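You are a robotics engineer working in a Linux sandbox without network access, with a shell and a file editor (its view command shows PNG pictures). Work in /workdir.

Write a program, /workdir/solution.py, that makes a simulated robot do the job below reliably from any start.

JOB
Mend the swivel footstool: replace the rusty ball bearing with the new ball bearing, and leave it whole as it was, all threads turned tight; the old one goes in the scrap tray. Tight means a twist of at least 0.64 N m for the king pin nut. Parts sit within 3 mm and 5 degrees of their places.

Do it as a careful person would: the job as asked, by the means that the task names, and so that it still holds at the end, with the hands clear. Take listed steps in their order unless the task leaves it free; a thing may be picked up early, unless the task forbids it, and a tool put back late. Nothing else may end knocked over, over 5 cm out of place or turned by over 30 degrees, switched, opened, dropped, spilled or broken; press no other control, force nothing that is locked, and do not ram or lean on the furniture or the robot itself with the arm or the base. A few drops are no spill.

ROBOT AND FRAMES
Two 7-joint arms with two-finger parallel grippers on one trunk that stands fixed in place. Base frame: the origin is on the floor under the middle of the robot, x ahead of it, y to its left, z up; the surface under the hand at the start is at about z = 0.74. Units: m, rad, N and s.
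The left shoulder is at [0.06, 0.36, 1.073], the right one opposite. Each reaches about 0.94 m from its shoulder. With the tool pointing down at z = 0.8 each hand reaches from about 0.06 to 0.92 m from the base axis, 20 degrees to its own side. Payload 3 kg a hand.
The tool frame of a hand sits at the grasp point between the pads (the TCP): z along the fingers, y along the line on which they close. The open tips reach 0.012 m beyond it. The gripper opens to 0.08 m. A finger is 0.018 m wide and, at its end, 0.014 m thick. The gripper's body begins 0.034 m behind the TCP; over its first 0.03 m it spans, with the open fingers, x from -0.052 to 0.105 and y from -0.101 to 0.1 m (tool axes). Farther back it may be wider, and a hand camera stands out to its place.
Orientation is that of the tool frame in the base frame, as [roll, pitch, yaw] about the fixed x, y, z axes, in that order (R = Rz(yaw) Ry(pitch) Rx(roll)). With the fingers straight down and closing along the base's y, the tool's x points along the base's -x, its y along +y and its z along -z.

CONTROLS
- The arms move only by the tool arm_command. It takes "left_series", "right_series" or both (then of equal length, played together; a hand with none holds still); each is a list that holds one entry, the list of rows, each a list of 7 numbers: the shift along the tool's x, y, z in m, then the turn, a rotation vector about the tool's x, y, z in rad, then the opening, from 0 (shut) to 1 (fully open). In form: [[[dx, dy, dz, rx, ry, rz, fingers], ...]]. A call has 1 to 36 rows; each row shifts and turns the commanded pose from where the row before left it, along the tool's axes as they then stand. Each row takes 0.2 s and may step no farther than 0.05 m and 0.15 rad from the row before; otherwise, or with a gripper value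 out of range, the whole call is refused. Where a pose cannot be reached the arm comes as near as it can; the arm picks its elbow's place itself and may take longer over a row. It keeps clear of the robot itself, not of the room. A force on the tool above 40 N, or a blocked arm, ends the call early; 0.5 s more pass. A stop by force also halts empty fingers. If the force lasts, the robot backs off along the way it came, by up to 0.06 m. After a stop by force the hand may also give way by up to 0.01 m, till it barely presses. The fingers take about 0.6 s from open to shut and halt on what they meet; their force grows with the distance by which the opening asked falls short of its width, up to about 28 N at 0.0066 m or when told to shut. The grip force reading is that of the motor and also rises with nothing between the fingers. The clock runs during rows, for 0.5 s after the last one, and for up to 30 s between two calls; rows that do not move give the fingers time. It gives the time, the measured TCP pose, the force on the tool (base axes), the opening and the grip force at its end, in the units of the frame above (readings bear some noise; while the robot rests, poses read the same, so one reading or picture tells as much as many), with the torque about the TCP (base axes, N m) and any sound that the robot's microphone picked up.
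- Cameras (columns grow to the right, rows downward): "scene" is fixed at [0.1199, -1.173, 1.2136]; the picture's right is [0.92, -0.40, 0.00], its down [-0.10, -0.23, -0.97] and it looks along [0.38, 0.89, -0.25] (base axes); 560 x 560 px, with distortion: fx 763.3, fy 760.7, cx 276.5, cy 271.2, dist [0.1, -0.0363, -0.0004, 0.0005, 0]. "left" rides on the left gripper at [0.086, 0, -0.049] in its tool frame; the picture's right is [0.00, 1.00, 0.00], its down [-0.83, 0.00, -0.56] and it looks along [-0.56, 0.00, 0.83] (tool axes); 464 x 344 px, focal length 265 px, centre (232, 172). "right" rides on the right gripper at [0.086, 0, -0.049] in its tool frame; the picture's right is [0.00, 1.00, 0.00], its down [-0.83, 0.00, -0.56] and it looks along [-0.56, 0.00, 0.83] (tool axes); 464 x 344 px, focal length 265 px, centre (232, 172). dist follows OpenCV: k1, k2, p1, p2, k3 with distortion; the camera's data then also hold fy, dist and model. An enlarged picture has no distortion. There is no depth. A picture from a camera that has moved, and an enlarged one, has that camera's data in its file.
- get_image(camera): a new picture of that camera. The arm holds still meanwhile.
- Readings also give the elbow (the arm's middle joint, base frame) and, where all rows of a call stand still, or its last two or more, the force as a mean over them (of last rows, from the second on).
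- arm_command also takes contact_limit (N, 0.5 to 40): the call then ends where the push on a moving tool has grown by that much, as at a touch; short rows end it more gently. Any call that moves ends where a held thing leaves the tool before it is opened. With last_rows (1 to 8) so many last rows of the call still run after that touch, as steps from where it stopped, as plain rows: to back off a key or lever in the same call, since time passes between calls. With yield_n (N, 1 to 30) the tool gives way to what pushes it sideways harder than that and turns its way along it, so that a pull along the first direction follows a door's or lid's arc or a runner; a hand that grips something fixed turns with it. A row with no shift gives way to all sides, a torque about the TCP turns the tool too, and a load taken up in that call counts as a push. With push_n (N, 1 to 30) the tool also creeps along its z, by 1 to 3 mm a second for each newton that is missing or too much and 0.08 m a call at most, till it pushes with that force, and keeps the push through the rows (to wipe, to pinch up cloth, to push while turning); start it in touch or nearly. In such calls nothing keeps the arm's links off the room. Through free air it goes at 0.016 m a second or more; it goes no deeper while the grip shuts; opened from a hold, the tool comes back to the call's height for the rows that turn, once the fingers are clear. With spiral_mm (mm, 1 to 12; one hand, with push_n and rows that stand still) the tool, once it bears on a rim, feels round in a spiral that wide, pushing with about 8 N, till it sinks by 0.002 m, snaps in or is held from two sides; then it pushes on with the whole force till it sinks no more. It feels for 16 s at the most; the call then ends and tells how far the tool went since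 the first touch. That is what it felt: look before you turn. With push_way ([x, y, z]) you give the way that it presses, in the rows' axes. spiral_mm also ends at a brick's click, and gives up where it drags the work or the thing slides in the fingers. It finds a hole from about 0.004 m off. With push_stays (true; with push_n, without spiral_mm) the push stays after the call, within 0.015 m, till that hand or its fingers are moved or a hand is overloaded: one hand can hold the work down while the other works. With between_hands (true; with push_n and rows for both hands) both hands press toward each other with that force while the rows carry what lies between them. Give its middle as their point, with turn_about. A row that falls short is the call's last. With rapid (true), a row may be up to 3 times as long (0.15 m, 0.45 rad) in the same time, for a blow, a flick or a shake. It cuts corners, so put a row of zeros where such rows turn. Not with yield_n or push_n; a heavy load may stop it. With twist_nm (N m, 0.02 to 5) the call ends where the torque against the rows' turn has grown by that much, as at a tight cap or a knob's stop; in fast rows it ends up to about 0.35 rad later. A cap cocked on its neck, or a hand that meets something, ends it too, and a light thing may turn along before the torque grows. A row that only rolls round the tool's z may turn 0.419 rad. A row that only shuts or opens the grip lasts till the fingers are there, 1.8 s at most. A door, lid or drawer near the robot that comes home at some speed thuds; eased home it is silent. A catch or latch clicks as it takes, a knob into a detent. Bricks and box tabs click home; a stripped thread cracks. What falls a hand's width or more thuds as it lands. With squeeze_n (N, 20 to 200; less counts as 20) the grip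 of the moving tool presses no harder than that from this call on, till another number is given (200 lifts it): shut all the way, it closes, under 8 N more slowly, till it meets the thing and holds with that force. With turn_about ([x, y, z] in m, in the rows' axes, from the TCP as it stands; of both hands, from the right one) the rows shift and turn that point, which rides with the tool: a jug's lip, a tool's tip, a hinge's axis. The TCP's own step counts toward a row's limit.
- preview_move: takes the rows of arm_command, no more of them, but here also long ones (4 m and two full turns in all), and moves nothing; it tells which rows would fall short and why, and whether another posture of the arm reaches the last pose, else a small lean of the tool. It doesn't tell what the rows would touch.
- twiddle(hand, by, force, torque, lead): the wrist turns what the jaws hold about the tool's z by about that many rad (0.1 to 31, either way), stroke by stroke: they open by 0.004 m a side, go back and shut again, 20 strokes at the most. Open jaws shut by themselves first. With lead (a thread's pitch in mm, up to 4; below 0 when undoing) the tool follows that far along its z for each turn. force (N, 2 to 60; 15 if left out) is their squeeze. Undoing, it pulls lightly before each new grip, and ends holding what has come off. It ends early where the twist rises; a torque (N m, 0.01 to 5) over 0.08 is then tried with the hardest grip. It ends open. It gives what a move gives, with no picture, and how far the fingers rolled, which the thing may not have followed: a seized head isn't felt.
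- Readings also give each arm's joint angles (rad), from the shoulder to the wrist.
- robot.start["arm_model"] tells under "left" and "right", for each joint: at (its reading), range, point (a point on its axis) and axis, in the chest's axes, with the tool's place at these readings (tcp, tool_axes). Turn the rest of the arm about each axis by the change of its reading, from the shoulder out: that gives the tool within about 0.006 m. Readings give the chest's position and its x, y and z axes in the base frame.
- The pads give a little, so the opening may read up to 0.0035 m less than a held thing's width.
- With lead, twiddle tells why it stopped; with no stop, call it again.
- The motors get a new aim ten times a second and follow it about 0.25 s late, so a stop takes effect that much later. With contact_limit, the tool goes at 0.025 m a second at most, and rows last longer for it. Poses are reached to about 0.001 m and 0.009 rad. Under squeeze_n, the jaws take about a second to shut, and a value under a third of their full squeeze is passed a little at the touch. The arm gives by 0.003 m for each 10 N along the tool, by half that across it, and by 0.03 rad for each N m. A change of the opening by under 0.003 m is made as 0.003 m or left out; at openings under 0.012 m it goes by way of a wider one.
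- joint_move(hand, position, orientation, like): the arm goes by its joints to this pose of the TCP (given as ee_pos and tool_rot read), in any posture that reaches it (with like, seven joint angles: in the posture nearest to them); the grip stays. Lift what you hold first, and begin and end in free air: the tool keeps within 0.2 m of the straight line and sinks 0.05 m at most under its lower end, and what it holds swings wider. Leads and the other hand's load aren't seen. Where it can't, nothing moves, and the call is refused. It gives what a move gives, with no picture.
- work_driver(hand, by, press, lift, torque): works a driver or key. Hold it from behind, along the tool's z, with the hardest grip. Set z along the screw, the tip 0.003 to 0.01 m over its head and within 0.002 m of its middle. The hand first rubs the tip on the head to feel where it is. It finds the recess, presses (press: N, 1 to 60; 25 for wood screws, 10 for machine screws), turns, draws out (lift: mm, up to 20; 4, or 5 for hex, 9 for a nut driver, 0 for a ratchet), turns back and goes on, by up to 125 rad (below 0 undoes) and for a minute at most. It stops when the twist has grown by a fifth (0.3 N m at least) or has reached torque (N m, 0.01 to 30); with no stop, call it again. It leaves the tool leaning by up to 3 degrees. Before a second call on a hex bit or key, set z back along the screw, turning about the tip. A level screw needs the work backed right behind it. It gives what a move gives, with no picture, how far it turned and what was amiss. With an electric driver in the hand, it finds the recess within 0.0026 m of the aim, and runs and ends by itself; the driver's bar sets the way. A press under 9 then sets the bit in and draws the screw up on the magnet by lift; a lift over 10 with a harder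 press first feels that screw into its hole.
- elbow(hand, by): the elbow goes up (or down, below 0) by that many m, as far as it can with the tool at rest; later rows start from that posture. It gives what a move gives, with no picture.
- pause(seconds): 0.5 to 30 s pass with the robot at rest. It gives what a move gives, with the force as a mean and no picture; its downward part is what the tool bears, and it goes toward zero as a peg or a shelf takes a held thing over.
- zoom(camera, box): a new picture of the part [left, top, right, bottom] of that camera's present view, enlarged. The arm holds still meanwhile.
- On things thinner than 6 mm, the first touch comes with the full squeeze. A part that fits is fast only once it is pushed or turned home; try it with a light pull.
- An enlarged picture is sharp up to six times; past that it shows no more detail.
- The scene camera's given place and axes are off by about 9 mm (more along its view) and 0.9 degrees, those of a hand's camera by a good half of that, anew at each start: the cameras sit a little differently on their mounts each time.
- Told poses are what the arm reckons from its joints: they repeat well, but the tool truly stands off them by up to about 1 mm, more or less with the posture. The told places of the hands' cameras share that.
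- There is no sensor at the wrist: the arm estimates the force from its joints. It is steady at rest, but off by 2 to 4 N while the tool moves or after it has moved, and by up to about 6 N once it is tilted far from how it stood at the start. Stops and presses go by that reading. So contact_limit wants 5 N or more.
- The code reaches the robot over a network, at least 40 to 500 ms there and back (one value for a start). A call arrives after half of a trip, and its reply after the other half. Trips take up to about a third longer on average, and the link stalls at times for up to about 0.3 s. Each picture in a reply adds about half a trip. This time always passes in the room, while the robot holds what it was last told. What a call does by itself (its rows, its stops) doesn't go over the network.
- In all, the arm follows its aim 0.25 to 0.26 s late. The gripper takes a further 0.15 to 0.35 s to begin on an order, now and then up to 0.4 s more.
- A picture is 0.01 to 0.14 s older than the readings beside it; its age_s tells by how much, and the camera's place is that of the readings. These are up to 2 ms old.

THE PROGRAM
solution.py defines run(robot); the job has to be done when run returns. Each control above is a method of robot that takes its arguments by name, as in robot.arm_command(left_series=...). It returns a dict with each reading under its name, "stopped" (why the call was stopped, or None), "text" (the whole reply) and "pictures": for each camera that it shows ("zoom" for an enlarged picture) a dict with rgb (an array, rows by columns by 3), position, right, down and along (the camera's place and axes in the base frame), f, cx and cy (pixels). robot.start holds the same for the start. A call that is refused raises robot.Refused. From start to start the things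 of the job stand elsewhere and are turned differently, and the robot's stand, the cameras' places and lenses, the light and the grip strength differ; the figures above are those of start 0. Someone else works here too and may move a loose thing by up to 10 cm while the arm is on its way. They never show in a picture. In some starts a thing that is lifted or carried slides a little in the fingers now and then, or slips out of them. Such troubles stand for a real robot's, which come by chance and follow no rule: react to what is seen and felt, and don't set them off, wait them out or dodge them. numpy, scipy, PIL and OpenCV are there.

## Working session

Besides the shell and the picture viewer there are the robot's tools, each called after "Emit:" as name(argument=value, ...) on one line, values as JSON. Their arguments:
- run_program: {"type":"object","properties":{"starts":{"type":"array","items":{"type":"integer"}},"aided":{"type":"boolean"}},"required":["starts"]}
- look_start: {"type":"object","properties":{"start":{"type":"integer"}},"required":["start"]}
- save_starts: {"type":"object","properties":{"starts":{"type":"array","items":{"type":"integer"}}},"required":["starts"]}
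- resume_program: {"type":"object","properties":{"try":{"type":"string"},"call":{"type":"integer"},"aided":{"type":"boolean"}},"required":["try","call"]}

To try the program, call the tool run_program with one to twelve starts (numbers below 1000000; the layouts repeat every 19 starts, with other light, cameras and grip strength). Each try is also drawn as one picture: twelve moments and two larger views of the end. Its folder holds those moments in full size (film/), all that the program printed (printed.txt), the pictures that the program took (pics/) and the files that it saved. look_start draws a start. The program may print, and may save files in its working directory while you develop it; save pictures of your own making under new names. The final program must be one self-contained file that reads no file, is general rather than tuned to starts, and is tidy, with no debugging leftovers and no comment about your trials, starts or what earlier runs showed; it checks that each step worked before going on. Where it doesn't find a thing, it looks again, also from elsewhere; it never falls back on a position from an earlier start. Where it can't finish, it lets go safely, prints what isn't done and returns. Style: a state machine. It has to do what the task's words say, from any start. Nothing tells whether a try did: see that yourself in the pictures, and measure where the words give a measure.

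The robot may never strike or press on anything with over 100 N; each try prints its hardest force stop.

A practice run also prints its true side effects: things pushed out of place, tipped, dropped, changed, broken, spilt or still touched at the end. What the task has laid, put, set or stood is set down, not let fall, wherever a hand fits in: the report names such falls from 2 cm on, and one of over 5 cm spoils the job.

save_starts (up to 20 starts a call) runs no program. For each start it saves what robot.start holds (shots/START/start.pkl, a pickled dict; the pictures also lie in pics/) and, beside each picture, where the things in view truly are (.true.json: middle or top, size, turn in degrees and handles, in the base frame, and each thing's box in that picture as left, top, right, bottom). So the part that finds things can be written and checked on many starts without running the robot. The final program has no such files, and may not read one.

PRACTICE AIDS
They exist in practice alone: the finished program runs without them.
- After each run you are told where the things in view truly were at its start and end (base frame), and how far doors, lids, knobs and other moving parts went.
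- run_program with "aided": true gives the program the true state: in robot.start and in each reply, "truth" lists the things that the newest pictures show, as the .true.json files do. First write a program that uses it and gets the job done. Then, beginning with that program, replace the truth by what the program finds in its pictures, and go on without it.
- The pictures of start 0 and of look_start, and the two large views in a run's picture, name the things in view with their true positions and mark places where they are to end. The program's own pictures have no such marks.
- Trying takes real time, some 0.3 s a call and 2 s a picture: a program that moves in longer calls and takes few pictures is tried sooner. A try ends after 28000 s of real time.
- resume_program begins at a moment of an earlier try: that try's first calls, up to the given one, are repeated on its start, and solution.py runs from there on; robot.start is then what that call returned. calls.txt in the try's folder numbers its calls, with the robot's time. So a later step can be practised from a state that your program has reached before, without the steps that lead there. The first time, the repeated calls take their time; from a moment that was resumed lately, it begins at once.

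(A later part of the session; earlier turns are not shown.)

```bash
cd /workdir; sed -n 331,622p src/p5_bench.py
```

```text
                log("edgewise", fmt(self.spanner.place), middle * 1000, np.linalg.norm(along), np.linalg.norm(across), DBG.true("spanner"))  #dbg
                return True
        return False

    def search_stands(self, thing):
        """Places to search from: first round where the thing was last seen, then all over the table."""
        if thing.last_seen is not None:
            room = self.table.room()
            for shift in ((0, 0), (-0.14, 0), (0, 0.2), (0, -0.2), (0.14, 0)):
                target = np.r_[thing.last_seen[:2, 3] + shift, 1.05]
                arm = min(self.arms, key=lambda arm: np.linalg.norm(target - arm.shoulder) + 0.2 * bool(arm.load))
                for point in np.linspace(target, (0.5, 0.1, 1.05), 10):
                    stand = self.over(arm, point, 0.0) @ pose(pitch=radians(24))
                    if room(point) > HAND_RADIUS and arm.reaches(stand):
                        yield arm, stand
                        break
        for shift in ((0, 0), (-0.03, 0.1), (-0.03, -0.1)):
            yield from ((arm, pose(*shift) @ lookout) for arm, lookout in self.lookouts)

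    def search(self, thing):
        """Searches for a thing whose place is not known; one that was on the stool may have fallen off."""
        for arm, stand in self.search_stands(thing):
            if not arm.load:
                arm.opening = arm.FULL_OPENING
            self.use(arm, stand)
            if self.scan(arm, thing, arm.camera.calibrated and bool(thing.tumbles) and not thing.on_stool):
                return
        if not (thing.on_stool and thing.tumbles and self.stool is not None):
            raise Stuck(f"the {thing.name} is nowhere to be seen")
        thing.on_stool = False
        self.search(thing)

    def calibrate(self, arm, thing, shape, stands, height_spread):
        """Finds how the camera sits on the hand, from views of one thing taken from all round it."""
        camera, edge_sets, place = arm.camera, [], thing.place
        spread = [0.05, 0.05, height_spread, 0.003, 0.003, 0.2]
        reach, heights = (0.004, (0.0,)) if camera.calibrated else (0.02, (-0.007, 0.0, 0.007))
        for roll, back, height in stands:
            middle = transform(place, shape.points.mean(0) * [1, 1, 0])
            hand = self.over(arm, middle, height, radians(roll)) @ pose(back)
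            if arm.reaches(hand):
                arm.go(hand) if edge_sets else self.use(arm, hand)
                found = self.sight(arm, thing, place, reach, 0.04, ROUGHLY, shape, heights)
                if found:
                    edge_sets.append(found.edges)
                    for softness in (30, 8, 2):
                        place = solve(edge_sets, place, thing.place, spread, softness, camera)
        if len(edge_sets) >= 4:
            edge_sets = [find_edges(edges.view, shape, place, thing.cell) for edges in edge_sets]
            place = solve(edge_sets, place, thing.place, spread, 1.0, camera)
        log("calibrated", arm.side, camera.mount * 1000, fmt(place), [round(float(e.quality), 2) for e in edge_sets])  #dbg
        if len(edge_sets) < 4 or np.median([edges.quality for edges in edge_sets]) < 0.35:
            camera.mount = camera.expected_mount
            thing.lose(thing.place)
            raise Setback(f"the views of the {thing.name} do not agree")
        camera.calibrated, camera.expected_mount = True, camera.mount
        camera.mount_spread = np.array([0.001] * 3 + [0.004] * 3)
        self.note(thing, place)

    def sight_load(self, arm):
        """The pose of the thing in hand, in the hand's frame, or None if it is not to be seen."""
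        thing = arm.load
        shape = carried(thing.detail, arm.held)
        view = arm.look(surroundings(shape, arm.pose, 0.006))
        spread, slides = (PIVOTED, [0.0]) if thing is self.spanner else (IN_HAND, np.arange(-0.006, 0.003, 0.002))
        for drops, pitches in (([0.0], [0]), (slides, range(-24, 25, 3))):
            guesses = [view.hand @ pose(z=drop, pitch=radians(pitch)) for drop in drops for pitch in pitches]
            found = locate(view, shape, guesses, 0.007, min(thing.cell, 0.0007), spread, min(len(guesses), 8))
            if found.quality > 0.8:
                break
        slide = inverse(view.hand) @ found.place
        log("grip", thing.name, fmt(slide @ arm.held), "q%.2f" % found.quality, "slide", np.round(1000 * slide[:3, 3], 1), "%.1f°" % math.degrees(to_twist(slide)[4]), "w", arm.width, DBG.true(thing.name))  #dbg
        return slide @ arm.held if found.quality >= 0.4 else None

    def check_grip(self, arm):
        """Notes how the thing sits in the fingers, since it may have slid; tells whether it was seen."""
        held = self.sight_load(arm)
        if held is not None:
            arm.held = held
            if arm.load is not self.spanner:
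                arm.midline = float(np.clip(held[1, 3], -0.003, 0.003))
        return held is not None

    # ---- taking and laying down

    def plan_grip(self, arm, thing, grips, goals=None):
        """The thing's pose and the one of these grips with which the arm takes it best, and reaches the goals."""
        options = [(place, grip) for grip in grips if all(arm.reaches(goal @ grip) for goal in goals or ())
                   for place in thing.alike(thing.place)]
        costs = self.rate_hands(arm, [place @ grip for place, grip in options], thing, thing.width,
                                min(thing.width + 0.018, arm.FULL_OPENING))
        return options[costs.argmin()] if np.isfinite(costs).any() else None

    def plan_taking(self, arm, thing, goals):
        """Which hand takes the thing up and how: this one if it can, with a proper grip rather than a makeshift."""
        for grips, taker in product((thing.grips, thing.makeshift_grips()), (arm, self.other(arm))):
            plan = self.plan_grip(taker, thing, grips, goals if taker is arm and grips is thing.grips else None)
            if plan:
                return taker, *plan
        return None

    def take(self, arm, thing, place, grip):
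        """Looks at the thing once more from close by, and grips it."""
        makeshift = not any(np.allclose(grip, proper) for proper in thing.grips)
        thing.failed_grips.append(place @ grip)
        arm.opening = min(thing.width + 0.018, arm.FULL_OPENING)
        self.use(arm, place @ grip @ pose(z=thing.standoff))
        thing.place = place
        self.confirm(arm, thing)
        if angle_between(thing.place, place) > radians(10):
            arm.go(raised(arm.aim, 0.02))
            return
        hand = arm.gripping(thing.place, grip) @ pose(z=-0.002 if self.is_askew(thing) else 0.0)
        hand = raised(hand, max(0.0, TABLE + TIP_GAP - tip_height(hand, arm.opening)))
        self.lower_fingers(arm, thing, hand, 0.025 if thing is self.seat else thing.height + 0.006)
        held = inverse(arm.pose) @ thing.place
        arm.set_fingers(0.0)
        log("closed on", thing.name, arm.width, arm.squeeze, fmt(held), arm.force)  #dbg
        if not -0.004 < arm.width - thing.width < 0.005:
            arm.set_fingers(thing.width + 0.018)
            arm.go(arm.aim @ pose(z=thing.standoff))
            raise Setback(f"the fingers missed the {thing.name}")
        arm.load, arm.held, arm.makeshift = thing, held, makeshift
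        thing.failed_grips = []
        if thing.home is None:
            thing.home = thing.place

    def lower_fingers(self, arm, thing, hand, depth):
        """Lowers the open fingers round the thing by this depth, feeling for anything in their way."""
        self.approach(arm, hand @ pose(z=depth))
        arm.trim(hand @ pose(z=depth), 0.0007)
        for _ in range(2):
            touched = arm.feel(-hand[:3, 2] * arm.short_of(hand), 6.0, 0.0012)
            if not touched or arm.short_of(hand) < 0.0035:
                log("lowered", touched, "%.1f" % (1000 * arm.short_of(hand)), "tips %.1f" % (1000 * (tip_height(arm.pose, arm.opening) - TABLE)))  #dbg
                if touched:
                    arm.go(arm.pose @ pose(z=0.0012))
                return
        arm.go(arm.aim @ pose(z=0.04))
        raise Setback(f"the fingers came down on top of the {thing.name}")

    def lift(self, arm):
        """Draws the thing just gripped straight up, off the table or the king pin."""
        thing = arm.load
        top = arm.pose[2, 3] + (0.025 + max(0.0, thing.height - thing.seated) if thing.on_stool else 0.033)
        for _ in range(4):
            if not arm.feel_to(top, 15.0, 0.004):
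                was_loose, place = not thing.on_stool, self.table.under(thing)
                thing.place, thing.on_stool = None, False
                if was_loose:
                    self.table.bare |= place & self.table.low
                    self.carry_clear(arm)
                return
        arm.go(raised(thing.place @ inverse(arm.held), 0.001), 0.002)
        self.release(arm)
        raise Setback(f"the {thing.name} does not come away")

    def carry_clear(self, arm):
        """Brings a fallen thing out from under the top of the stool, and level again."""
        load = arm.aim @ arm.held
        points = np.vstack([transform(load, arm.load.shape.points), transform(arm.aim, HAND_OUTLINE)])
        gap = np.linalg.norm(points[points[:, 2] < PIN_TOP - 0.015, :2] - self.stool[:2, 3], axis=1).min(initial=1.0)
        if gap < 0.1:
            outward = pose(yaw=bearing_to(self.stool[:3, 3], arm.aim[:3, 3]))[:3, 0]
            arm.feel(outward * (0.1 - gap), 15.0, 0.005)
        if tilt_of(load) > radians(15):
            arm.go(raised(arm.aim, max(0.0, self.safe_height(arm) - arm.aim[2, 3])))
            arm.go(level(arm.aim @ arm.held) @ inverse(arm.held))

    def release(self, arm):
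        """Opens the fingers and draws the hand up to where it sees the thing."""
        thing, arm.load = arm.load, None
        thing.place = level(arm.pose @ arm.held)
        arm.set_fingers(thing.width + 0.012)
        arm.go(raised(arm.aim, 0.02), 0.007)
        arm.go(raised(arm.aim, thing.standoff - 0.02))

    def set_down(self, arm, place):
        """Lays the thing in hand at the place, lowering it until it is borne or the fingertips are all but down."""
        thing = arm.load
        self.use(arm, raised(place @ inverse(arm.held), 0.04))
        self.check_grip(arm)
        hand = place @ inverse(arm.held)
        slack = tip_height(hand, thing.width) - (place[2, 3] - thing.height) - TIP_GAP + 0.0005
        arm.go(raised(hand, 0.012))
        for _ in range(3):
            touched = arm.feel_to(hand[2, 3] - min(slack, 0.012), 6.0, 0.0015)
            if not touched or arm.pose[2, 3] < hand[2, 3] + 0.003:
                break
        log("set down", thing.name, touched, "%.1f" % (1000 * (arm.pose[2, 3] - hand[2, 3])), fmt(place))  #dbg
        if arm.pose[2, 3] > hand[2, 3] + 0.009 if touched else slack > 0.012:
            self.table.bare &= ~self.table.within(place[:3, 3], 0.06)
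            arm.go(raised(hand, 0.04))
            raise Setback(f"the {thing.name} finds no rest there")
        self.release(arm)
        thing.place[2, 3] = place[2, 3]
        self.confirm(arm, thing)

    def put_aside(self, arm, taker=None):
        self.set_down(arm, self.free_spot(arm.load, arm, taker or arm))

    def way_out(self, thing):
        """The shift that brings a thing best into the open; one that stands on edge is tipped over."""
        points, others = thing.points()[::2, :2], KDTree(self.obstacles(thing)[:, :2])
        ways, lengths = [pose(yaw=yaw)[:3, 0] for yaw in np.arange(0, 2 * pi, pi / 12)], (0.03, 0.05, 0.08)
        if tilt_of(thing.place) > radians(72):
            ways, lengths = [way for way in ways if abs(way @ thing.place[:3, 2]) > 0.85], (0.03,)

        def worth(shift):
            gaps = [np.minimum(others.query(points + share * shift[:2])[0], 0.06) for share in (0.3, 0.65, 1.0)]
            remote = np.linalg.norm(points.mean(0) + shift[:2] - (0.5, 0.2))
            return np.mean(gaps) + np.min(gaps, axis=1).mean() - 0.3 * max(0.25, remote)

        return max((way * length for way in ways for length in lengths), key=worth)

    def drag(self, thing):
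        """Presses the shut fingertips on a thing that they cannot get round, and draws it into the open."""
        points, shift = thing.points(), self.way_out(thing)
        middle = points.mean(0)
        radii = np.linalg.norm(points - middle, axis=1)
        rim = points[radii > 0.5 * radii.max()]
        spots = middle + 0.7 * (rim[::len(rim) // 12] - middle)
        options = []
        for arm in (arm for arm in self.arms if not arm.load):
            hands = [self.over(arm, spot, TIPS + 0.002, roll) @ pose(pitch=radians(lean))
                     for spot in spots for roll in np.arange(-pi, pi, pi / 6) for lean in (0, -18, 25)]
            hands = [hand for hand in hands if arm.reaches(pose(*shift) @ hand)]
            costs = self.rate_hands(arm, hands, thing, 0.0, 0.0)
            options += [(cost + 30 * np.linalg.norm(np.cross(hand[:3, 3] - middle, shift / np.linalg.norm(shift))[2]),
                         arm, hand) for cost, hand in zip(costs, hands) if np.isfinite(cost)]
        if not options:
            raise Stuck(f"the {thing.name} is out of reach")
        _, arm, hand = min(options, key=lambda option: option[0])
        log("drag", thing.name, fmt(thing.place), arm.side, fmt(hand), shift * 1000)  #dbg
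        near = points[np.linalg.norm(points[:, :2] - hand[:2, 3], axis=1) < 0.035]
        thing.failed_grips.append(hand)
        arm.opening = 0.0
        self.use(arm, hand @ pose(z=thing.standoff))
        thing.lose(thing.place)
        self.approach(arm, hand @ pose(z=near[:, 2].max(initial=hand[2, 3] - TIPS) + TIPS + 0.008 - hand[2, 3]))
        if arm.feel(-hand[:3, 2] * (arm.short_of(hand) + 0.006), 6.0, 0.0015):
            log("pressed", fmt(arm.pose), arm.force)  #dbg
            arm.play(arm.route(pose(*shift) @ arm.aim, 0.003), push_n=8.0, contact_limit=20.0)
            log("dragged", fmt(arm.pose), arm.force)  #dbg
            thing.last_seen, thing.failed_grips = pose(*shift) @ thing.last_seen, []
        arm.go(arm.aim @ pose(z=thing.standoff), 0.01)

    def carrier(self, thing, places):
        """An arm that can lay the thing at one of the places, and the first such place."""
        for arm in sorted(self.arms, key=lambda arm: arm.load is not thing):
            grips = [inverse(arm.held)] if arm.load is thing else thing.grips
            for place in places:
                if any(arm.reaches(place @ grip) and arm.reaches(raised(place @ grip, 0.2)) for grip in grips):
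                    return arm, place
        raise Stuck(f"the place for the {thing.name} is out of reach")

    def fetch(self, arm, thing, goals=None, lift=True):
        """Gets the thing into this hand; from out of its reach it comes by way of a nearer spot."""
        for _ in range(12):
            holder = self.holder(thing)
            if holder is arm and not arm.makeshift and all(
                    arm.reaches(goal @ inverse(arm.held), 0.71, 0.05) for goal in goals or ()):
                return
            if holder:
                self.put_aside(holder, arm)
            elif arm.load:
                self.put_aside(arm)
            elif thing.place is None:
                self.search(thing)
            else:
                self.pick_up(arm, thing, goals, lift)
        raise Setback(f"the {thing.name} has not come to hand")

    def pick_up(self, arm, thing, goals=None, lift=True):
        """Takes the thing with this hand or else the other.

        Where neither gets a grip on it, a loose cross that is in the way comes off, or the thing is dragged clear.
        """
        plan = self.plan_taking(arm, thing, goals)
        if plan and (thing.on_stool or len(thing.failed_grips) < 3):
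            taker, place, grip = plan
            self.take(taker, thing, place, grip)
            if taker.load and (lift or not thing.on_stool):
                self.lift(taker)
        elif thing.on_stool:
            raise Stuck(f"the {thing.name} is out of reach")
        elif self.cross.on_stool and not self.nut.on_stool and distance(thing.place, self.stool) < 0.17:
            self.pick_up(self.left, self.cross)
        else:
            self.drag(thing)
```

```bash
cd /workdir; sed -n 1,380p src/p6_job.py
```

```text
# ---------------------------------------------------------------- the job

PITCH = 0.0015
PRESS, PRESS_RADIUS = 34.0, 0.08
JAW_CLEAR = 0.022
TRAY_FLOOR = 0.004
TWIST_AIM, TWIST_ENOUGH, TWIST_LOOSE = 1.2, 1.0, 0.4
MOST_VISITS = 20


class Job(Bench):
    """The states of the job. Each does its step, checks it and names the next one."""

    def __init__(self, robot):
        super().__init__(robot)
        self.mishaps = (Setback, robot.Refused, np.linalg.LinAlgError, cv2.error)
        self.interrupted = None
        self.failed_strokes = 0
        self.seat_on_base = 0.0
        self.nut_tight = False

    def run(self):
        state, visits = self.survey, Counter()
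        state = _resume(self, state)  #dbg
        while state:
            _state(self, state)  #dbg
            if state not in (self.recover, self.tidy):
                self.interrupted = state
            visits[state] += 1
            try:
                if visits[state] > MOST_VISITS:
                    raise Stuck("it does not come right")
                state = state()
            except self.mishaps as setback:
                log("SETBACK", setback, "" if isinstance(setback, Setback) else _tb.format_exc())  #dbg
                print(f"Trying again, since {setback}.")
                state = self.recover
            except Stuck as reason:
                log("STUCK", reason)  #dbg
                print(f"Leaving a step undone, since {reason}.")
                visits.clear()
                state = self.skip_step()

    # ---- the stool

    def over_pin(self, height, roll=0.0):
        return self.over(self.left, self.stool[:3, 3], height, roll)

    def seat_of(self, thing, yaw=0.0):
        """The pose of a part in its place on the stool."""
        return pose(*self.stool[:2, 3], self.stool[2, 3] + thing.seated, yaw)

    def is_seated(self, thing):
        return (thing.on_stool and thing.place is not None
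                and abs(thing.place[2, 3] - self.seat_of(thing)[2, 3]) < 0.0022)

    def seat_yaw(self):
        """The seat's turn when it stands on the base as it did at first."""
        return yaw_of(self.base.place) + self.seat_on_base

    def follow_stool(self, axis):
        """Notes where the king pin, with all that is on it, now stands."""
        self.stool[:2, 3] = axis[:2, 3]
        for thing in self.things:
            if thing.on_stool and thing.place is not None:
                thing.place[:2, 3] = axis[:2, 3]

    def sight_axis(self, thing, height=0.0, spread=UPRIGHT, heights=(0.0,)):
        """Finds the king pin, or the nut at about this height on it, from where the left hand is."""
        guess = raised(self.seat_of(thing), height)
        for reach in (0.004, 0.02):
            found = self.sight(self.left, thing, guess, reach, None, spread, None, heights)
            if found:
                thing.place = level(found.place)
                self.follow_stool(thing.place)
                return thing.place
        thing.lose(guess)
        raise Setback(f"the {thing.name} is not where it was")

    def sight_cross(self):
        """Notes how the cross, which swivels freely, stands on the stool; tells whether it was seen."""
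        arm, cross = self.left, self.cross
        self.use(arm, self.over_pin(0.1))
        guess = self.seat_of(cross, yaw_of(cross.place))
        found = self.sight(arm, cross, guess, 0.006, 0.1) or self.sight(arm, cross, guess, 0.03, pi / 4)
        if found:
            cross.place = level(found.place)
            if distance(cross.place, self.stool) > 0.003:
                self.follow_stool(cross.place)
        return bool(found)

    def confirm_cross(self):
        if not self.sight_cross():
            self.cross.lose(self.cross.place)
            raise Setback("the cross is not where it was")

    def sight_base(self):
        """Notes how the base's feet are turned, within an eighth of a turn of how they were."""
        arm, base = self.left, self.base
        guess = pose(*self.stool[:2, 3], TABLE + base.height, yaw_of(base.place))
        for roll in (0.0, -1.0, 1.0):
            self.use(arm, self.over_pin(0.15, roll) @ pose(-0.04))
            found = self.sight(arm, base, guess, 0.004, pi / 4, least=0.3)
            if found:
                base.place = level(found.place)
                return

    def swivel(self, yaw):
        """Grips the seat on the stool and swivels it, with the cross under it, to this turn."""
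        arm, seat = self.left, self.seat
        turned = self.seat_of(seat, yaw)
        self.fetch(arm, seat, [turned], lift=False)
        arm.go(turned @ inverse(self.seat_of(seat, yaw_of(seat.place))) @ arm.aim)
        seat.place = level(arm.pose @ arm.held)
        self.cross.place = self.seat_of(self.cross, yaw)

    # ---- states: taking stock

    def survey(self):
        """Maps the table and finds the stool, the spanner, the new bearing and the tray."""
        self.seat.on_stool = True
        for arm, lookout in self.lookouts:
            self.use(arm, lookout)
            for opening in (0.0, arm.FULL_OPENING):
                arm.set_fingers(opening)
                self.table.add(arm.look())
            if lookout[0, 3] > 0.6:
                for thing in [self.seat] if arm is self.left else [self.spanner, self.new, self.tray]:
                    if thing.place is None:
                        self.scan(arm, thing)
        for thing in (self.seat, self.new, self.spanner, self.tray):
            if thing.place is None:
                self.search(thing)
        return self.study_spanner

    def study_spanner(self):
        """Calibrates the right camera on the spanner."""
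        self.calibrate(self.right, self.spanner, self.spanner.shape,
                       [(0, -0.02, 0.26), (-50, 0.0, 0.2), (30, 0.0, 0.2), (90, 0.02, 0.2), (150, 0.04, 0.2),
                        (60, 0.0, 0.27)], 0.0005)
        return self.study_seat

    def study_seat(self):
        """Tells the seat's two ends apart by the corners of its slots, and calibrates the left camera on them."""
        seat, arm = self.seat, self.left
        self.use(arm, self.over(arm, seat.place[:3, 3], 0.17) @ pose(-0.02))
        view = arm.look(surroundings(SLOTS, seat.place, 0.02))
        fits = [locate(view, SLOTS, [seat.place @ pose(z=height, yaw=way + turn) for turn in (-0.08, 0, 0.08)
                                     for height in (-0.006, 0.006)], 0.02, 0.0012, ROUGHLY) for way in (0, pi)]
        log("seat ways", [(fmt(f.place), round(float(f.quality), 2)) for f in fits])  #dbg
        best = max(fits, key=lambda fit: fit.quality)
        if best.quality < SURE:
            seat.lose(seat.place)
            raise Setback("the seat is not where it was")
        seat.place = pose(*best.place[:2, 3], seat.place[2, 3], yaw_of(best.place))
        self.calibrate(arm, seat, SLOTS, [(0, -0.02, 0.17), (-70, 0.0, 0.08), (-150, 0.0, 0.08),
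                                          (-100, -0.02, 0.17), (20, 0.0, 0.08), (95, 0.0, 0.08)], 0.0005)
        self.stool = raised(seat.place, -seat.seated)
        self.base.place = seat.place.copy()
        for thing in (self.nut, self.cross, self.ring, self.rusty, self.pin):
            thing.on_stool, thing.place = True, self.seat_of(thing, yaw_of(seat.place))
        return self.lift_seat

    # ---- states: taking the stool apart

    def lift_seat(self):
        """Swivels the seat until an arm of the cross points at the right shoulder, lifts it off and lays it aside."""
        arm = self.left
        if self.seat.on_stool:
            toward = bearing_to(self.stool[:3, 3], self.right.shoulder)
            self.swivel(self.seat_yaw() + wrap(toward - self.seat_yaw(), pi / 2))
            self.lift(arm)
        if arm.load:
            self.put_aside(arm)
        return self.study_nut

    def study_nut(self):
        """Feels the height of the nut, refines the camera's mount on its sharp edges, and looks at the base.

        The mount also tells how near to its jaw the spanner must be held for the camera to see it.
        """
        arm, nut = self.left, self.nut
        arm.opening = 0.006
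        self.use(arm, self.over_pin(0.05))
        self.sight_axis(nut, 0.0, LYING, (-0.002, 0.0, 0.002))
        arm.go(self.over_pin(TIPS + 0.008))
        touched = arm.feel((0, 0, -0.016), 6.0, 0.0015)
        felt = arm.pose[2, 3] - TIPS
        log("nut felt at", felt, "seen at", nut.place[2, 3])  #dbg
        arm.go(self.over_pin(0.05))
        if not touched or abs(felt - nut.place[2, 3]) > 0.004:
            raise Setback("the nut is not felt where it is seen")
        nut.place[2, 3] = felt
        arm.opening = 0.05
        self.calibrate(arm, nut, NUT, [(0, 0.0, 0.03), (-90, 0.0, 0.03), (-180, 0.0, 0.03), (-150, 0.055, 0.03),
                                       (-60, 0.0, 0.13), (30, 0.055, 0.03), (90, 0.0, 0.03)], 0.0001)
        self.stool[2, 3] = nut.place[2, 3]
        self.follow_stool(nut.place)
        self.spanner.hold_at(max(self.spanner.grips[0][0, 3], arm.camera.place()[0, 3] - 0.005))
        seat_yaw = self.seat_yaw()
        self.sight_base()
        self.seat_on_base = seat_yaw - yaw_of(self.base.place)
        return self.loosen_nut

    def loosen_nut(self):
        """Works the spanner until the nut turns freely; where that cannot be told, the fingers try it."""
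        if self.failed_strokes % 3 == 2:
            self.failed_strokes += 1
            return self.unscrew_nut
        swing, twist = self.work_spanner(radians(45), 3.0)
        if twist < TWIST_LOOSE or swing > radians(35):
            self.failed_strokes = 0
            return self.unscrew_nut
        return self.loosen_nut

    def unscrew_nut(self):
        """Spins the loosened nut off with the fingers and lays it aside."""
        arm, nut = self.left, self.nut
        if arm.load is self.spanner:
            self.put_aside(arm)
        if nut.on_stool and not arm.load:
            before = self.fingers_round_nut(0.003)
            self.twiddle(-8.0 if before < 0.001 else -16.0)
            if arm.squeeze < 5 or abs(arm.width - nut.width) > 0.004:
                arm.go(raised(arm.aim, 0.02), 0.005)
                risen = self.nut_height(before + 0.002) > before + 0.001
                return self.unscrew_nut if risen or before > 0.001 else self.loosen_nut
            arm.load, arm.opening, arm.makeshift = nut, 0.0, False
            arm.held = pose(y=arm.midline) @ inverse(nut.grips[0])
        if nut.on_stool:
            self.lift(arm)
        if arm.load:
            self.put_aside(arm)
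        self.failed_strokes = 0
        return self.strip_pin

    def strip_pin(self):
        """Takes the cross, the ring and the rusty bearing off the king pin, one at a time."""
        arm = self.left
        if not arm.load:
            thing = next((thing for thing in (self.cross, self.ring, self.rusty) if thing.on_stool), None)
            if thing is None:
                return self.scrap_bearing
            self.fetch(arm, thing)
        elif arm.load.on_stool:
            self.lift(arm)
        if arm.load is self.rusty:
            return self.scrap_bearing
        self.put_aside(arm)
        return self.strip_pin

    def tray_places(self):
        """Places on the tray's floor, turned so that the fingers open along its length."""
        floor = raised(self.tray.place, TRAY_FLOOR + self.rusty.height - self.tray.height)
        return [floor @ pose(yaw=way + turn) for turn in (0, -0.3, 0.3) for way in (-pi / 2, pi / 2)]

    def is_scrapped(self):
        rusty, tray = self.rusty, self.tray
        if rusty.place is None or tray.place is None:
            return False
        x, y, z = (inverse(tray.place) @ rusty.place)[:3, 3]
        return abs(x) < 0.036 and abs(y) < 0.026 and z < -0.005 and tilt_of(rusty.place) < radians(10)

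    def scrap_bearing(self):
        """Lays the rusty bearing in the scrap tray."""
        if self.is_scrapped():
            return self.stack_pin
        if self.tray.place is None:
            self.search(self.tray)
        arm, place = self.carrier(self.rusty, self.tray_places())
        self.fetch(arm, self.rusty)
        self.use(arm, raised(place @ inverse(arm.held), 0.13))
        self.confirm(arm, self.tray)
        carrier, place = self.carrier(self.rusty, self.tray_places())
        if carrier is arm:
            self.set_down(arm, place)
        return self.scrap_bearing

    # ---- states: putting it together

    def stack_pin(self):
        """Puts the new bearing, the ring and the cross on the king pin, one at a time."""
        arm = self.left
        thing = next((thing for thing in (self.new, self.ring, self.cross) if not self.is_seated(thing)), None)
        if thing is None:
            return self.start_nut
        if thing is self.cross:
            yaw = yaw_of(thing.home)
            self.fetch(arm, thing, [self.seat_of(thing, yaw)])
        else:
            self.fetch(arm, thing)
            yaw = yaw_of(self.over_pin(0.0) @ arm.held)
        self.line_up(yaw)
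        self.lower_into_place(self.seat_of(thing, yaw), thing.height - thing.seated)
        thing.on_stool = True
        self.release(arm)
        self.confirm(arm, thing)
        if not self.is_seated(thing):
            raise Setback(f"the {thing.name} does not sit in its place")
        return self.stack_pin

    def line_up(self, yaw):
        """Brings the part in hand over the king pin, and looks at both."""
        arm = self.left
        self.use(arm, pose(*self.stool[:2, 3], self.stool[2, 3] + 0.06, yaw) @ inverse(arm.held))
        if not self.check_grip(arm) or tilt_of(arm.held) > radians(8):
            self.put_aside(arm)
            raise Setback("the part sits badly in the fingers")
        self.sight_axis(self.pin)

    def lower_into_place(self, place, depth):
        """Lowers the part in hand by this depth, over the king pin or into the cross's holes."""
        arm, thing = self.left, self.left.load
        hand = place @ inverse(arm.held)
        arm.go(raised(hand, depth + 0.01))
        arm.settle(raised(hand, depth + 0.003))
        spirals = [3.0, 5.0]
        for _ in range(8):
            before = arm.pose[2, 3]
            touched = arm.feel_to(hand[2, 3] - 0.007, 8.0)
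            blocked = before - arm.pose[2, 3] < 0.0006
            log("inserted", touched, np.round(1000 * (arm.pose - hand)[:3, 3], 1), arm.force)  #dbg
            if touched and arm.pose[2, 3] < hand[2, 3] + (0.003 if blocked else 0.0015):
                return
            if not touched or (blocked and not spirals):
                break
            if blocked:
                arm.play([arm.aim] * 2, push_n=8.0, spiral_mm=spirals.pop(0))
                log("spiral", fmt(arm.pose), DBG.reply["stopped"])  #dbg
        arm.go(raised(arm.aim, hand[2, 3] + depth + 0.01 - arm.pose[2, 3]), 0.004)
        self.put_aside(arm)
        raise Setback(f"the {thing.name} does not go into its place")

    def start_nut(self):
        """Sets the nut on the king pin and turns it until the thread holds it."""
        arm, nut = self.left, self.nut
        if nut.on_stool:
            if arm.load:
                self.release(arm)
            return self.run_nut_down
        self.fetch(arm, nut)
        if not self.is_seated(self.cross):
            return self.stack_pin
        yaw = yaw_of(self.over_pin(0.0, radians(105)) @ arm.held)
        self.line_up(yaw)
        hand = raised(self.seat_of(nut, yaw), nut.height) @ inverse(arm.held)
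        arm.go(raised(hand, 0.01))
        arm.settle(raised(hand, 0.003))
        nut.on_stool = arm.feel_to(hand[2, 3] - 0.007)
        log("nut on pin", nut.on_stool, np.round(1000 * (arm.pose - hand)[:3, 3], 1), arm.force)  #dbg
        if nut.on_stool:
            start = arm.aim @ arm.held
            arm.play([raised(start @ pose(yaw=-angle), -0.002 - PITCH * angle / (2 * pi)) @ inverse(arm.held)
                      for angle in np.linspace(0, radians(300), 40)])
            log("turned", fmt(start), fmt(arm.pose @ arm.held), arm.force, arm.torque)  #dbg
            arm.go(arm.pose)
            nut.on_stool = arm.feel((0, 0, 0.005), 6.0, 0.001)
        if not nut.on_stool:
            arm.go(raised(arm.aim, 0.02))
            raise Setback("the thread has not taken the nut")
        log("pulled", fmt(arm.pose @ arm.held))  #dbg
        return self.start_nut

    def run_nut_down(self):
        """Spins the nut down with the fingers until it sits."""
        arm, nut = self.left, self.nut
        if not nut.on_stool:
            return self.start_nut
        before = self.fingers_round_nut(0.0)
        stopped = self.twiddle(min(16.0, 2 * pi * max(before, 0.0) / PITCH + 2.0), torque=0.15)
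        arm.go(raised(arm.aim, 0.02), 0.005)
        after = self.nut_height(max(0.0, before - 0.003))
        return self.tighten_nut if stopped and after < 0.001 else self.run_nut_down

    def tighten_nut(self):
        """Works the spanner until the twist is well over what is asked."""
        _, twist = self.work_spanner(radians(-50), TWIST_AIM)
        self.nut_tight = twist >= TWIST_ENOUGH
        return self.return_spanner if self.nut_tight else self.tighten_nut
```

```bash
cd /workdir; sed -n 381,744p src/p6_job.py
```

```text
    def is_returned(self):
        spanner = self.spanner
        return spanner.place is not None and (spanner.home is None or (
            distance(spanner.place, spanner.home) < 0.025
            and abs(wrap(yaw_of(spanner.place) - yaw_of(spanner.home))) < radians(12)))

    def return_spanner(self):
        """Lays the spanner back where it was taken from."""
        spanner = self.spanner
        if self.is_returned():
            return self.fit_seat
        home = pose(*spanner.home[:2, 3], TABLE + spanner.height, yaw_of(spanner.home))
        arm, place = self.carrier(spanner, [home])
        self.fetch(arm, spanner, [place])
        self.set_down(arm, place)
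        return self.return_spanner

    def fit_seat(self):
        """Lowers the seat's pegs into the cross."""
        arm, seat = self.left, self.seat
        if self.is_seated(seat):
            return self.swivel_seat
        if seat.on_stool:
            self.fetch(arm, seat)
        if arm.load:
            self.put_aside(arm)
        self.nut_height(0.0)
        self.sight_base()
        self.confirm_cross()
        yaw = yaw_of(self.cross.home) + wrap(yaw_of(self.cross.place) - yaw_of(self.cross.home), pi / 2)
        place = pose(*self.cross.place[:2, 3], self.seat_of(seat)[2, 3], yaw)
        self.fetch(arm, seat, [place, self.seat_of(seat, self.seat_yaw())])
        self.use(arm, raised(place @ inverse(arm.held), 0.04))
        self.check_grip(arm)
        self.lower_into_place(place, 0.012)
        seat.place, seat.on_stool = level(arm.pose @ arm.held), True
        return self.swivel_seat

    def swivel_seat(self):
        """Swivels the seat back to how it stood, lets go and looks whether it sits."""
        arm, seat = self.left, self.seat
        if not arm.load and not self.is_seated(seat):
            return self.fit_seat
        if not arm.load and abs(wrap(yaw_of(seat.place) - self.seat_yaw())) < radians(2.5):
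            return self.finish
        self.swivel(self.seat_yaw())
        self.release(arm)
        self.confirm(arm, seat)
        return self.swivel_seat

    def finish(self):
        """Lays down whatever is still in hand, takes the hands clear and tells how the job stands."""
        with suppress(*self.mishaps):
            self.leave_stool()
        for arm, step in product(self.arms, (self.let_go, self.park)):
            with suppress(*self.mishaps):
                step(arm)
        steps = {"the rusty bearing is not in the tray": self.is_scrapped(),
                 "the new bearing is not in the stool": self.new.on_stool,
                 "the nut is not tightened": self.nut_tight,
                 "the spanner is not back in its place": self.is_returned(),
                 "the seat is not back on": self.nut_tight and self.is_seated(self.seat)}
        undone = [text for text, done in steps.items() if not done]
        print("Not done: " + "; ".join(undone) + "." if undone else "The footstool is mended.")
        log("FINISH", undone)  #dbg
        return None

    # ---- the spanner

    def steadying_pose(self):
        """Where the right hand's fingertips rest on the cross."""
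        arm, cross = self.right, self.cross.place
        toward = bearing_to(cross[:3, 3], arm.shoulder)
        way = toward + wrap(yaw_of(cross) - toward, pi / 2)
        point = transform(pose(*cross[:3, 3], way), (PRESS_RADIUS, 0, 0.015))
        hands = [self.over(arm, point, 0.0) @ pose(pitch=-radians(lean)) for lean in (38, 45, 52)]
        return next((hand for hand in hands if arm.stretch(hand) < 0.69), hands[-1])

    def spanner_hand(self, side, swing=0.0, back=0.0, up=0.0):
        """The hand's pose with the jaw on one of the nut's six sides, swung round it, drawn back or lifted."""
        jaw = self.nut.place @ pose(z=up, yaw=pi / 6 + side * pi / 3 + swing) @ pose(-back)
        return jaw @ pose(yaw=-self.spanner.jaw_turn, pitch=radians(0.5)) @ inverse(self.left.held)

    def plan_stroke(self, swing):
        """The side of the nut to work from, and how much of the swing the arms allow from there.

        A stroke is best when it is long enough, and pushes the stool along the steadied arm of the cross.
        Only where there is no such stroke is the arm taken to the very end of its reach.
        """
        arm, nut = self.left, self.nut.place[:3, 3]
        steadied = bearing_to(nut, self.steadying_pose()[:3, 3])
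        hardest = radians(10 if swing > 0 else 28)

        def handle(side, angle):
            return wrap(bearing_to(nut, self.spanner_hand(side, angle)[:3, 3]) - steadied - pi)

        def possible(side, angle, stretch, margin):
            hands = [self.spanner_hand(side, angle, back) for back in (0.0, JAW_CLEAR)]
            return -radians(52) < handle(side, angle) < radians(85) and all(
                arm.reaches(hand, stretch, margin) and arm.roll(hand) > arm.roll_range[0] for hand in hands)

        for least, *limits in ((radians(12), 0.71, -0.12), (radians(5), 0.716, -0.2)):
            strokes = []
            for side in range(6):
                *_, end = 0.0, *takewhile(lambda angle: possible(side, angle, *limits), np.linspace(0, swing, 26))
                if abs(end) > least:
                    peak = handle(side, np.clip(end, -hardest, hardest))
                    strokes.append((min(abs(end), radians(20)) * (1 + 0.6 * abs(math.sin(peak))), side, end))
            log("strokes", [(round(math.degrees(handle(s[1], 0))), round(math.degrees(s[2]))) for s in sorted(strokes, reverse=True)], "failed", self.failed_strokes)  #dbg
            if strokes:
                return sorted(strokes, reverse=True)[self.failed_strokes % len(strokes)][1:]
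        raise Stuck("the spanner cannot be brought to the nut")

    def sight_nut(self, side):
        """Looks at the nut past the spanner in hand, from near where the jaw will go on."""
        arm, hand = self.left, self.spanner_hand(side, up=0.03)
        self.use(arm, min((hand @ pose(-0.03, aside) for aside in (-0.032, 0.032)), key=arm.stretch))
        self.sight_axis(self.nut, self.nut.place[2, 3] - self.stool[2, 3], LYING)

    def ready_spanner(self, swing):
        """Brings the spanner over the nut; gives the side to work from and the swing that it allows."""
        arm, spanner = self.left, self.spanner
        if arm.load is None:
            self.confirm_cross()
        self.fetch(arm, spanner)
        _checkpoint(self)  #dbg
        arm.go(raised(arm.aim, max(0.0, self.safe_height(arm) - arm.aim[2, 3])))
        if not self.check_grip(arm) or tilt_of(arm.held) > radians(10):
            spanner.balance(arm.held[2, 0])
            self.put_aside(arm)
            raise Setback("the spanner sits badly in the fingers")
        self.sight_nut(self.plan_stroke(swing)[0])
        return self.plan_stroke(swing)

    def seat_jaw(self, side):
        """Slides the jaw onto the nut, weaving a little so that its tips find the flats."""
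        arm = self.left
        self.travel(arm, self.spanner_hand(side, 0, JAW_CLEAR + 0.002, 0.015))
        self.check_grip(arm)
        arm.settle(self.spanner_hand(side, 0, JAW_CLEAR + 0.002, 0.004), 0.001)
        arm.settle(self.spanner_hand(side, 0, JAW_CLEAR), 0.0005)
        ahead = (self.spanner_hand(side) - self.spanner_hand(side, 0, 1.0))[:3, 3]
        across = np.cross([0, 0, 1], ahead)

        def missing():
            return (self.spanner_hand(side) - arm.pose)[:3, 3] @ ahead

        for sway in (0.0012, 0.002, 0.0025):
            start, rest = arm.aim, missing() - 0.011
            arm.play([pose(*(ahead * rest * k / 20 + across * sway * math.sin(k * pi / 2))) @ start
                      for k in range(1, 21)], contact_limit=10.0)
            log("weave %.1f" % (1000 * missing()), arm.force)  #dbg
            if missing() < 0.0135:
                break
            arm.settle(self.spanner_hand(side, 0, JAW_CLEAR), 0.0005)
        for _ in range(2):
            if missing() > 0.0015:
                arm.feel(ahead * (missing() - 0.0003), 8.0)
        log("jaw in %.1f" % (1000 * missing()), arm.force)  #dbg

    def sight_jaw(self):
        """Where the spanner's jaw is, by a look at how it sits in the fingers."""
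        arm = self.left
        held = self.sight_load(arm)
        if held is None:
            raise Setback("the spanner's jaw is not to be seen")
        return arm.pose @ held @ pose(yaw=self.spanner.jaw_turn)

    def is_round_nut(self, jaw):
        """Tells whether the nut is well inside a jaw at this pose, and square with it."""
        jaw = inverse(self.nut.place) @ jaw
        log("jaw offset", 1000 * jaw[:3, 3], "turn %.1f" % math.degrees(wrap(yaw_of(jaw) - pi / 6, pi / 3)))  #dbg
        return (np.linalg.norm(jaw[:2, 3]) < 0.004 and abs(jaw[2, 3]) < 0.005
                and abs(wrap(yaw_of(jaw) - pi / 6, pi / 3)) < radians(10))

    def follow_jaw(self, jaw):
        """Notes how far the stool has slid with the jaw, while an arm of its cross stayed under the right hand."""
        pressed = self.right.pose[:3, 3]
        turn = bearing_to(jaw[:3, 3], pressed) - bearing_to(self.stool[:3, 3], pressed)
        log("slid", 1000 * (jaw - self.stool)[:2, 3])  #dbg
        self.cross.place = self.cross.place @ pose(yaw=turn)
        self.follow_stool(jaw)

    def draw_jaw(self):
        """Draws the jaw right off the nut before lifting it, since it would bind if it tilted."""
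        arm = self.left
        jaw = level(arm.pose @ arm.held) @ pose(yaw=self.spanner.jaw_turn)
        arm.go(pose(*(-JAW_CLEAR * jaw[:3, 0])) @ arm.aim, 0.003)
        arm.go(raised(arm.aim, 0.03), 0.005)

    def steady_stool(self, swing):
        """Presses on the cross with the right hand, down and against the push that the spanner will give."""
        arm, hand = self.right, self.steadying_pose()
        arm.opening = 0.005
        self.travel(arm, pose(*(-0.08 * level(hand)[:3, 0])) @ raised(hand, 0.07))
        arm.go(raised(hand, 0.008))
        for _ in range(2):
            touched = arm.feel_to(hand[2, 3] - 0.014)
            if arm.pose[2, 3] < hand[2, 3] + 0.003:
                break
        log("steady", touched, fmt(arm.pose), fmt(hand), arm.stretch(hand))  #dbg
        if not touched:
            raise Setback("the right hand missed the cross")
        axis = self.nut.place[:3, 3]
        outward = pose(yaw=bearing_to(axis, hand[:3, 3]))[:3, 0]
        push = pose(yaw=bearing_to(axis, self.left.pose[:3, 3]) + math.copysign(pi / 2, swing) + swing / 4)[:3, 0]
        wanted = np.r_[arm.force[:2], PRESS] + 9.0 * (push @ outward) * outward
        for share in (0.7, 0.8, 1.0):
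            lack = share * (wanted - arm.force)
            arm.go(pose(*(-(lack @ outward) * outward / 3000 - [0, 0, lack[2] / 1700])) @ arm.aim, 0.002)
            log("press", arm.force, wanted, fmt(arm.pose), fmt(arm.aim))  #dbg

    def leave_stool(self):
        arm = self.right
        if (self.stool is not None and not arm.load and distance(arm.pose, self.stool) < 0.12
                and arm.pose[2, 3] > PIN_TOP - 0.02 and tilt_of(arm.pose) > radians(30)):
            arm.go(raised(arm.pose, 0.01), 0.004)
            arm.go(pose(*(-0.15 * level(arm.aim)[:3, 0])) @ raised(arm.aim, 0.07))

    def swing_spanner(self, swing, limit):
        """Swings the spanner round the nut and eases off again; gives the angle and the twist at the stroke's end.

        The stroke ends early where the twist reaches the limit, the shank prises the fingers apart, or the arm
        can go no farther.
        """
        arm, axis = self.left, pose(*self.nut.place[:3, 3])
        start, way = arm.aim, np.sign(swing)
        arm.play([start] * 2)
        force, torque, width = arm.force, arm.torque, arm.width
        twists, angle = [0.0], 0.0
        widths = []  #dbg
        while angle < abs(swing) and np.mean(twists[-2:]) < limit and arm.width < width + 0.0015:
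            angle = min(abs(swing), angle + (0.03 if twists[-1] > limit - 0.4 else 0.06))
            if arm.play([axis @ pose(yaw=way * angle) @ inverse(axis) @ start]):
                raise Setback("the spanner's stroke was stopped")
            if arm.hindered:
                break
            moment = arm.torque - torque + np.cross(arm.pose[:3, 3] - axis[:3, 3], arm.force - force)
            twists.append(-way * moment[2])
            widths.append(1000 * (arm.width - width))  #dbg
        log("twists", np.array(twists), "to %.1f°" % math.degrees(angle), "right", self.right.force, "widths", np.array(widths))  #dbg
        eased = axis @ pose(yaw=-way * 0.025 * max(twists[-1], 0.5)) @ inverse(axis) @ arm.pose
        arm.go(eased @ pose(yaw=-way * (arm.width - width) / self.spanner.width), 0.003)
        log("eased", arm.width, arm.force - force, arm.torque - torque)  #dbg
        return angle, np.mean(twists[-2:])

    def work_spanner(self, swing, limit):
        """One stroke of the spanner on the steadied stool; gives its angle and the twist at its end."""
        side, allowed = self.ready_spanner(swing)
        self.failed_strokes += 1
        try:
            self.seat_jaw(side)
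            if not self.is_round_nut(self.sight_jaw()):
                raise Setback("the jaw did not go onto the nut")
            self.steady_stool(swing)
            angle, twist = self.swing_spanner(allowed, limit)
            jaw = self.sight_jaw()
            self.follow_jaw(jaw)
        finally:
            if self.left.load:
                self.draw_jaw()
        self.leave_stool()
        if swing < 0:
            self.sight_nut(side)
            if not self.is_round_nut(jaw):
                raise Setback("the jaw came off the nut")
        if angle >= abs(allowed):
            self.failed_strokes = 0
        return angle, twist

    # ---- the nut between the fingers

    def twiddle(self, turn, **options):
        arm = self.left
        reply = self.robot.twiddle(hand=arm.side, by=turn, lead=math.copysign(PITCH * 1000, turn), force=20, **options)
        arm.take_reply(reply)
        arm.aim, arm.opening = arm.pose, arm.width
        log("twiddle", turn, fmt(arm.pose), arm.width, arm.squeeze, reply["stopped"], reply.get("fingers rolled"), reply.get("strokes"))  #dbg
        return reply["stopped"]

    def nut_height(self, expected):
        """Measures how far the nut stands over its seat on the king pin."""
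        arm, nut = self.left, self.nut
        arm.opening = nut.width + 0.012
        self.use(arm, self.over_pin(0.045))
        return self.sight_axis(nut, expected, LYING, np.arange(-0.004, 0.0041, 0.002))[2, 3] - self.stool[2, 3]

    def fingers_round_nut(self, deeper):
        """Lowers the open fingers round the nut, deeper if there is room; gives its height over its seat."""
        arm, nut = self.left, self.nut
        height = self.nut_height(nut.place[2, 3] - self.stool[2, 3])
        plan = self.plan_grip(arm, nut, nut.grips)
        if not plan:
            raise Stuck("the nut is out of reach")
        self.lower_fingers(arm, nut, raised(arm.gripping(*plan), -np.clip(height, 0.0, deeper)), 0.013)
        return height

    # ---- states: when things go wrong

    def recover(self):
        """Takes empty hands clear and finds what has gone missing."""
        self.leave_stool()
        for arm in self.arms:
            if not arm.load and arm.pose[2, 3] < 0.93:
                arm.set_fingers(max(arm.opening, arm.width + 0.012))
                arm.go(raised(arm.aim, 0.03), 0.008)
        for thing in self.things:
            missing = thing.place is None and thing.last_seen is not None and not self.holder(thing)
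            if missing and not self.lies_on_stool(thing):
                self.search(thing)
                if thing.on_stool and self.stool is not None:
                    self.follow_stool(thing.place)
        if self.is_seated(self.cross) and not self.seat.on_stool and not self.left.load:
            self.sight_cross()
        return self.tidy

    def lies_on_stool(self, thing):
        """Looks whether a part that went missing over the stool has come to rest on the king pin."""
        if self.stool is None or thing.seated is None or distance(thing.last_seen, self.stool) > 0.05:
            return False
        arm = self.left
        if not arm.load:
            arm.opening = arm.FULL_OPENING
        self.use(arm, self.over_pin(thing.seated + thing.standoff + 0.04))
        found = self.sight(arm, thing, self.seat_of(thing), 0.006, None, ROUGHLY, None, (0.0, 0.004, 0.008, 0.012))
        if (found and distance(found.place, self.stool) < 0.004 and tilt_of(found.place) < radians(3)
                and found.place[2, 3] > self.seat_of(thing)[2, 3] - 0.003):
            thing.place, thing.on_stool = level(found.place), True
        return thing.place is not None

    def tidy(self):
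        """Takes up a fallen thing that leans on or lies over another; then goes back to the interrupted state."""
        thing = next((thing for thing in self.lying() if thing.grips and self.is_askew(thing)
                      and not (thing is self.rusty and self.is_scrapped())), None)
        if thing is None:
            return self.interrupted
        for arm in self.arms:
            if arm.load:
                self.put_aside(arm)
        self.pick_up(self.left, thing)
        for arm in self.arms:
            if arm.load:
                self.put_aside(arm, self.left)
        return self.recover

    def skip_step(self):
        """The state after a step that is left undone: the next one if the stool can be made whole without it."""
        for thing in self.things:
            thing.last_seen = None
        return {self.scrap_bearing: self.stack_pin,
                self.return_spanner: self.fit_seat}.get(self.interrupted, self.finish)

    def let_go(self, arm):
        """Lays down the thing in hand: on a free spot if that can be done, and else where it is."""
        if arm.load and not arm.load.on_stool:
            with suppress(Stuck, *self.mishaps):
                self.put_aside(arm)
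        if arm.load:
            arm.feel_to(TABLE + TIPS + TIP_GAP)
            self.release(arm)


def run(robot):
    Job(robot).run()
```

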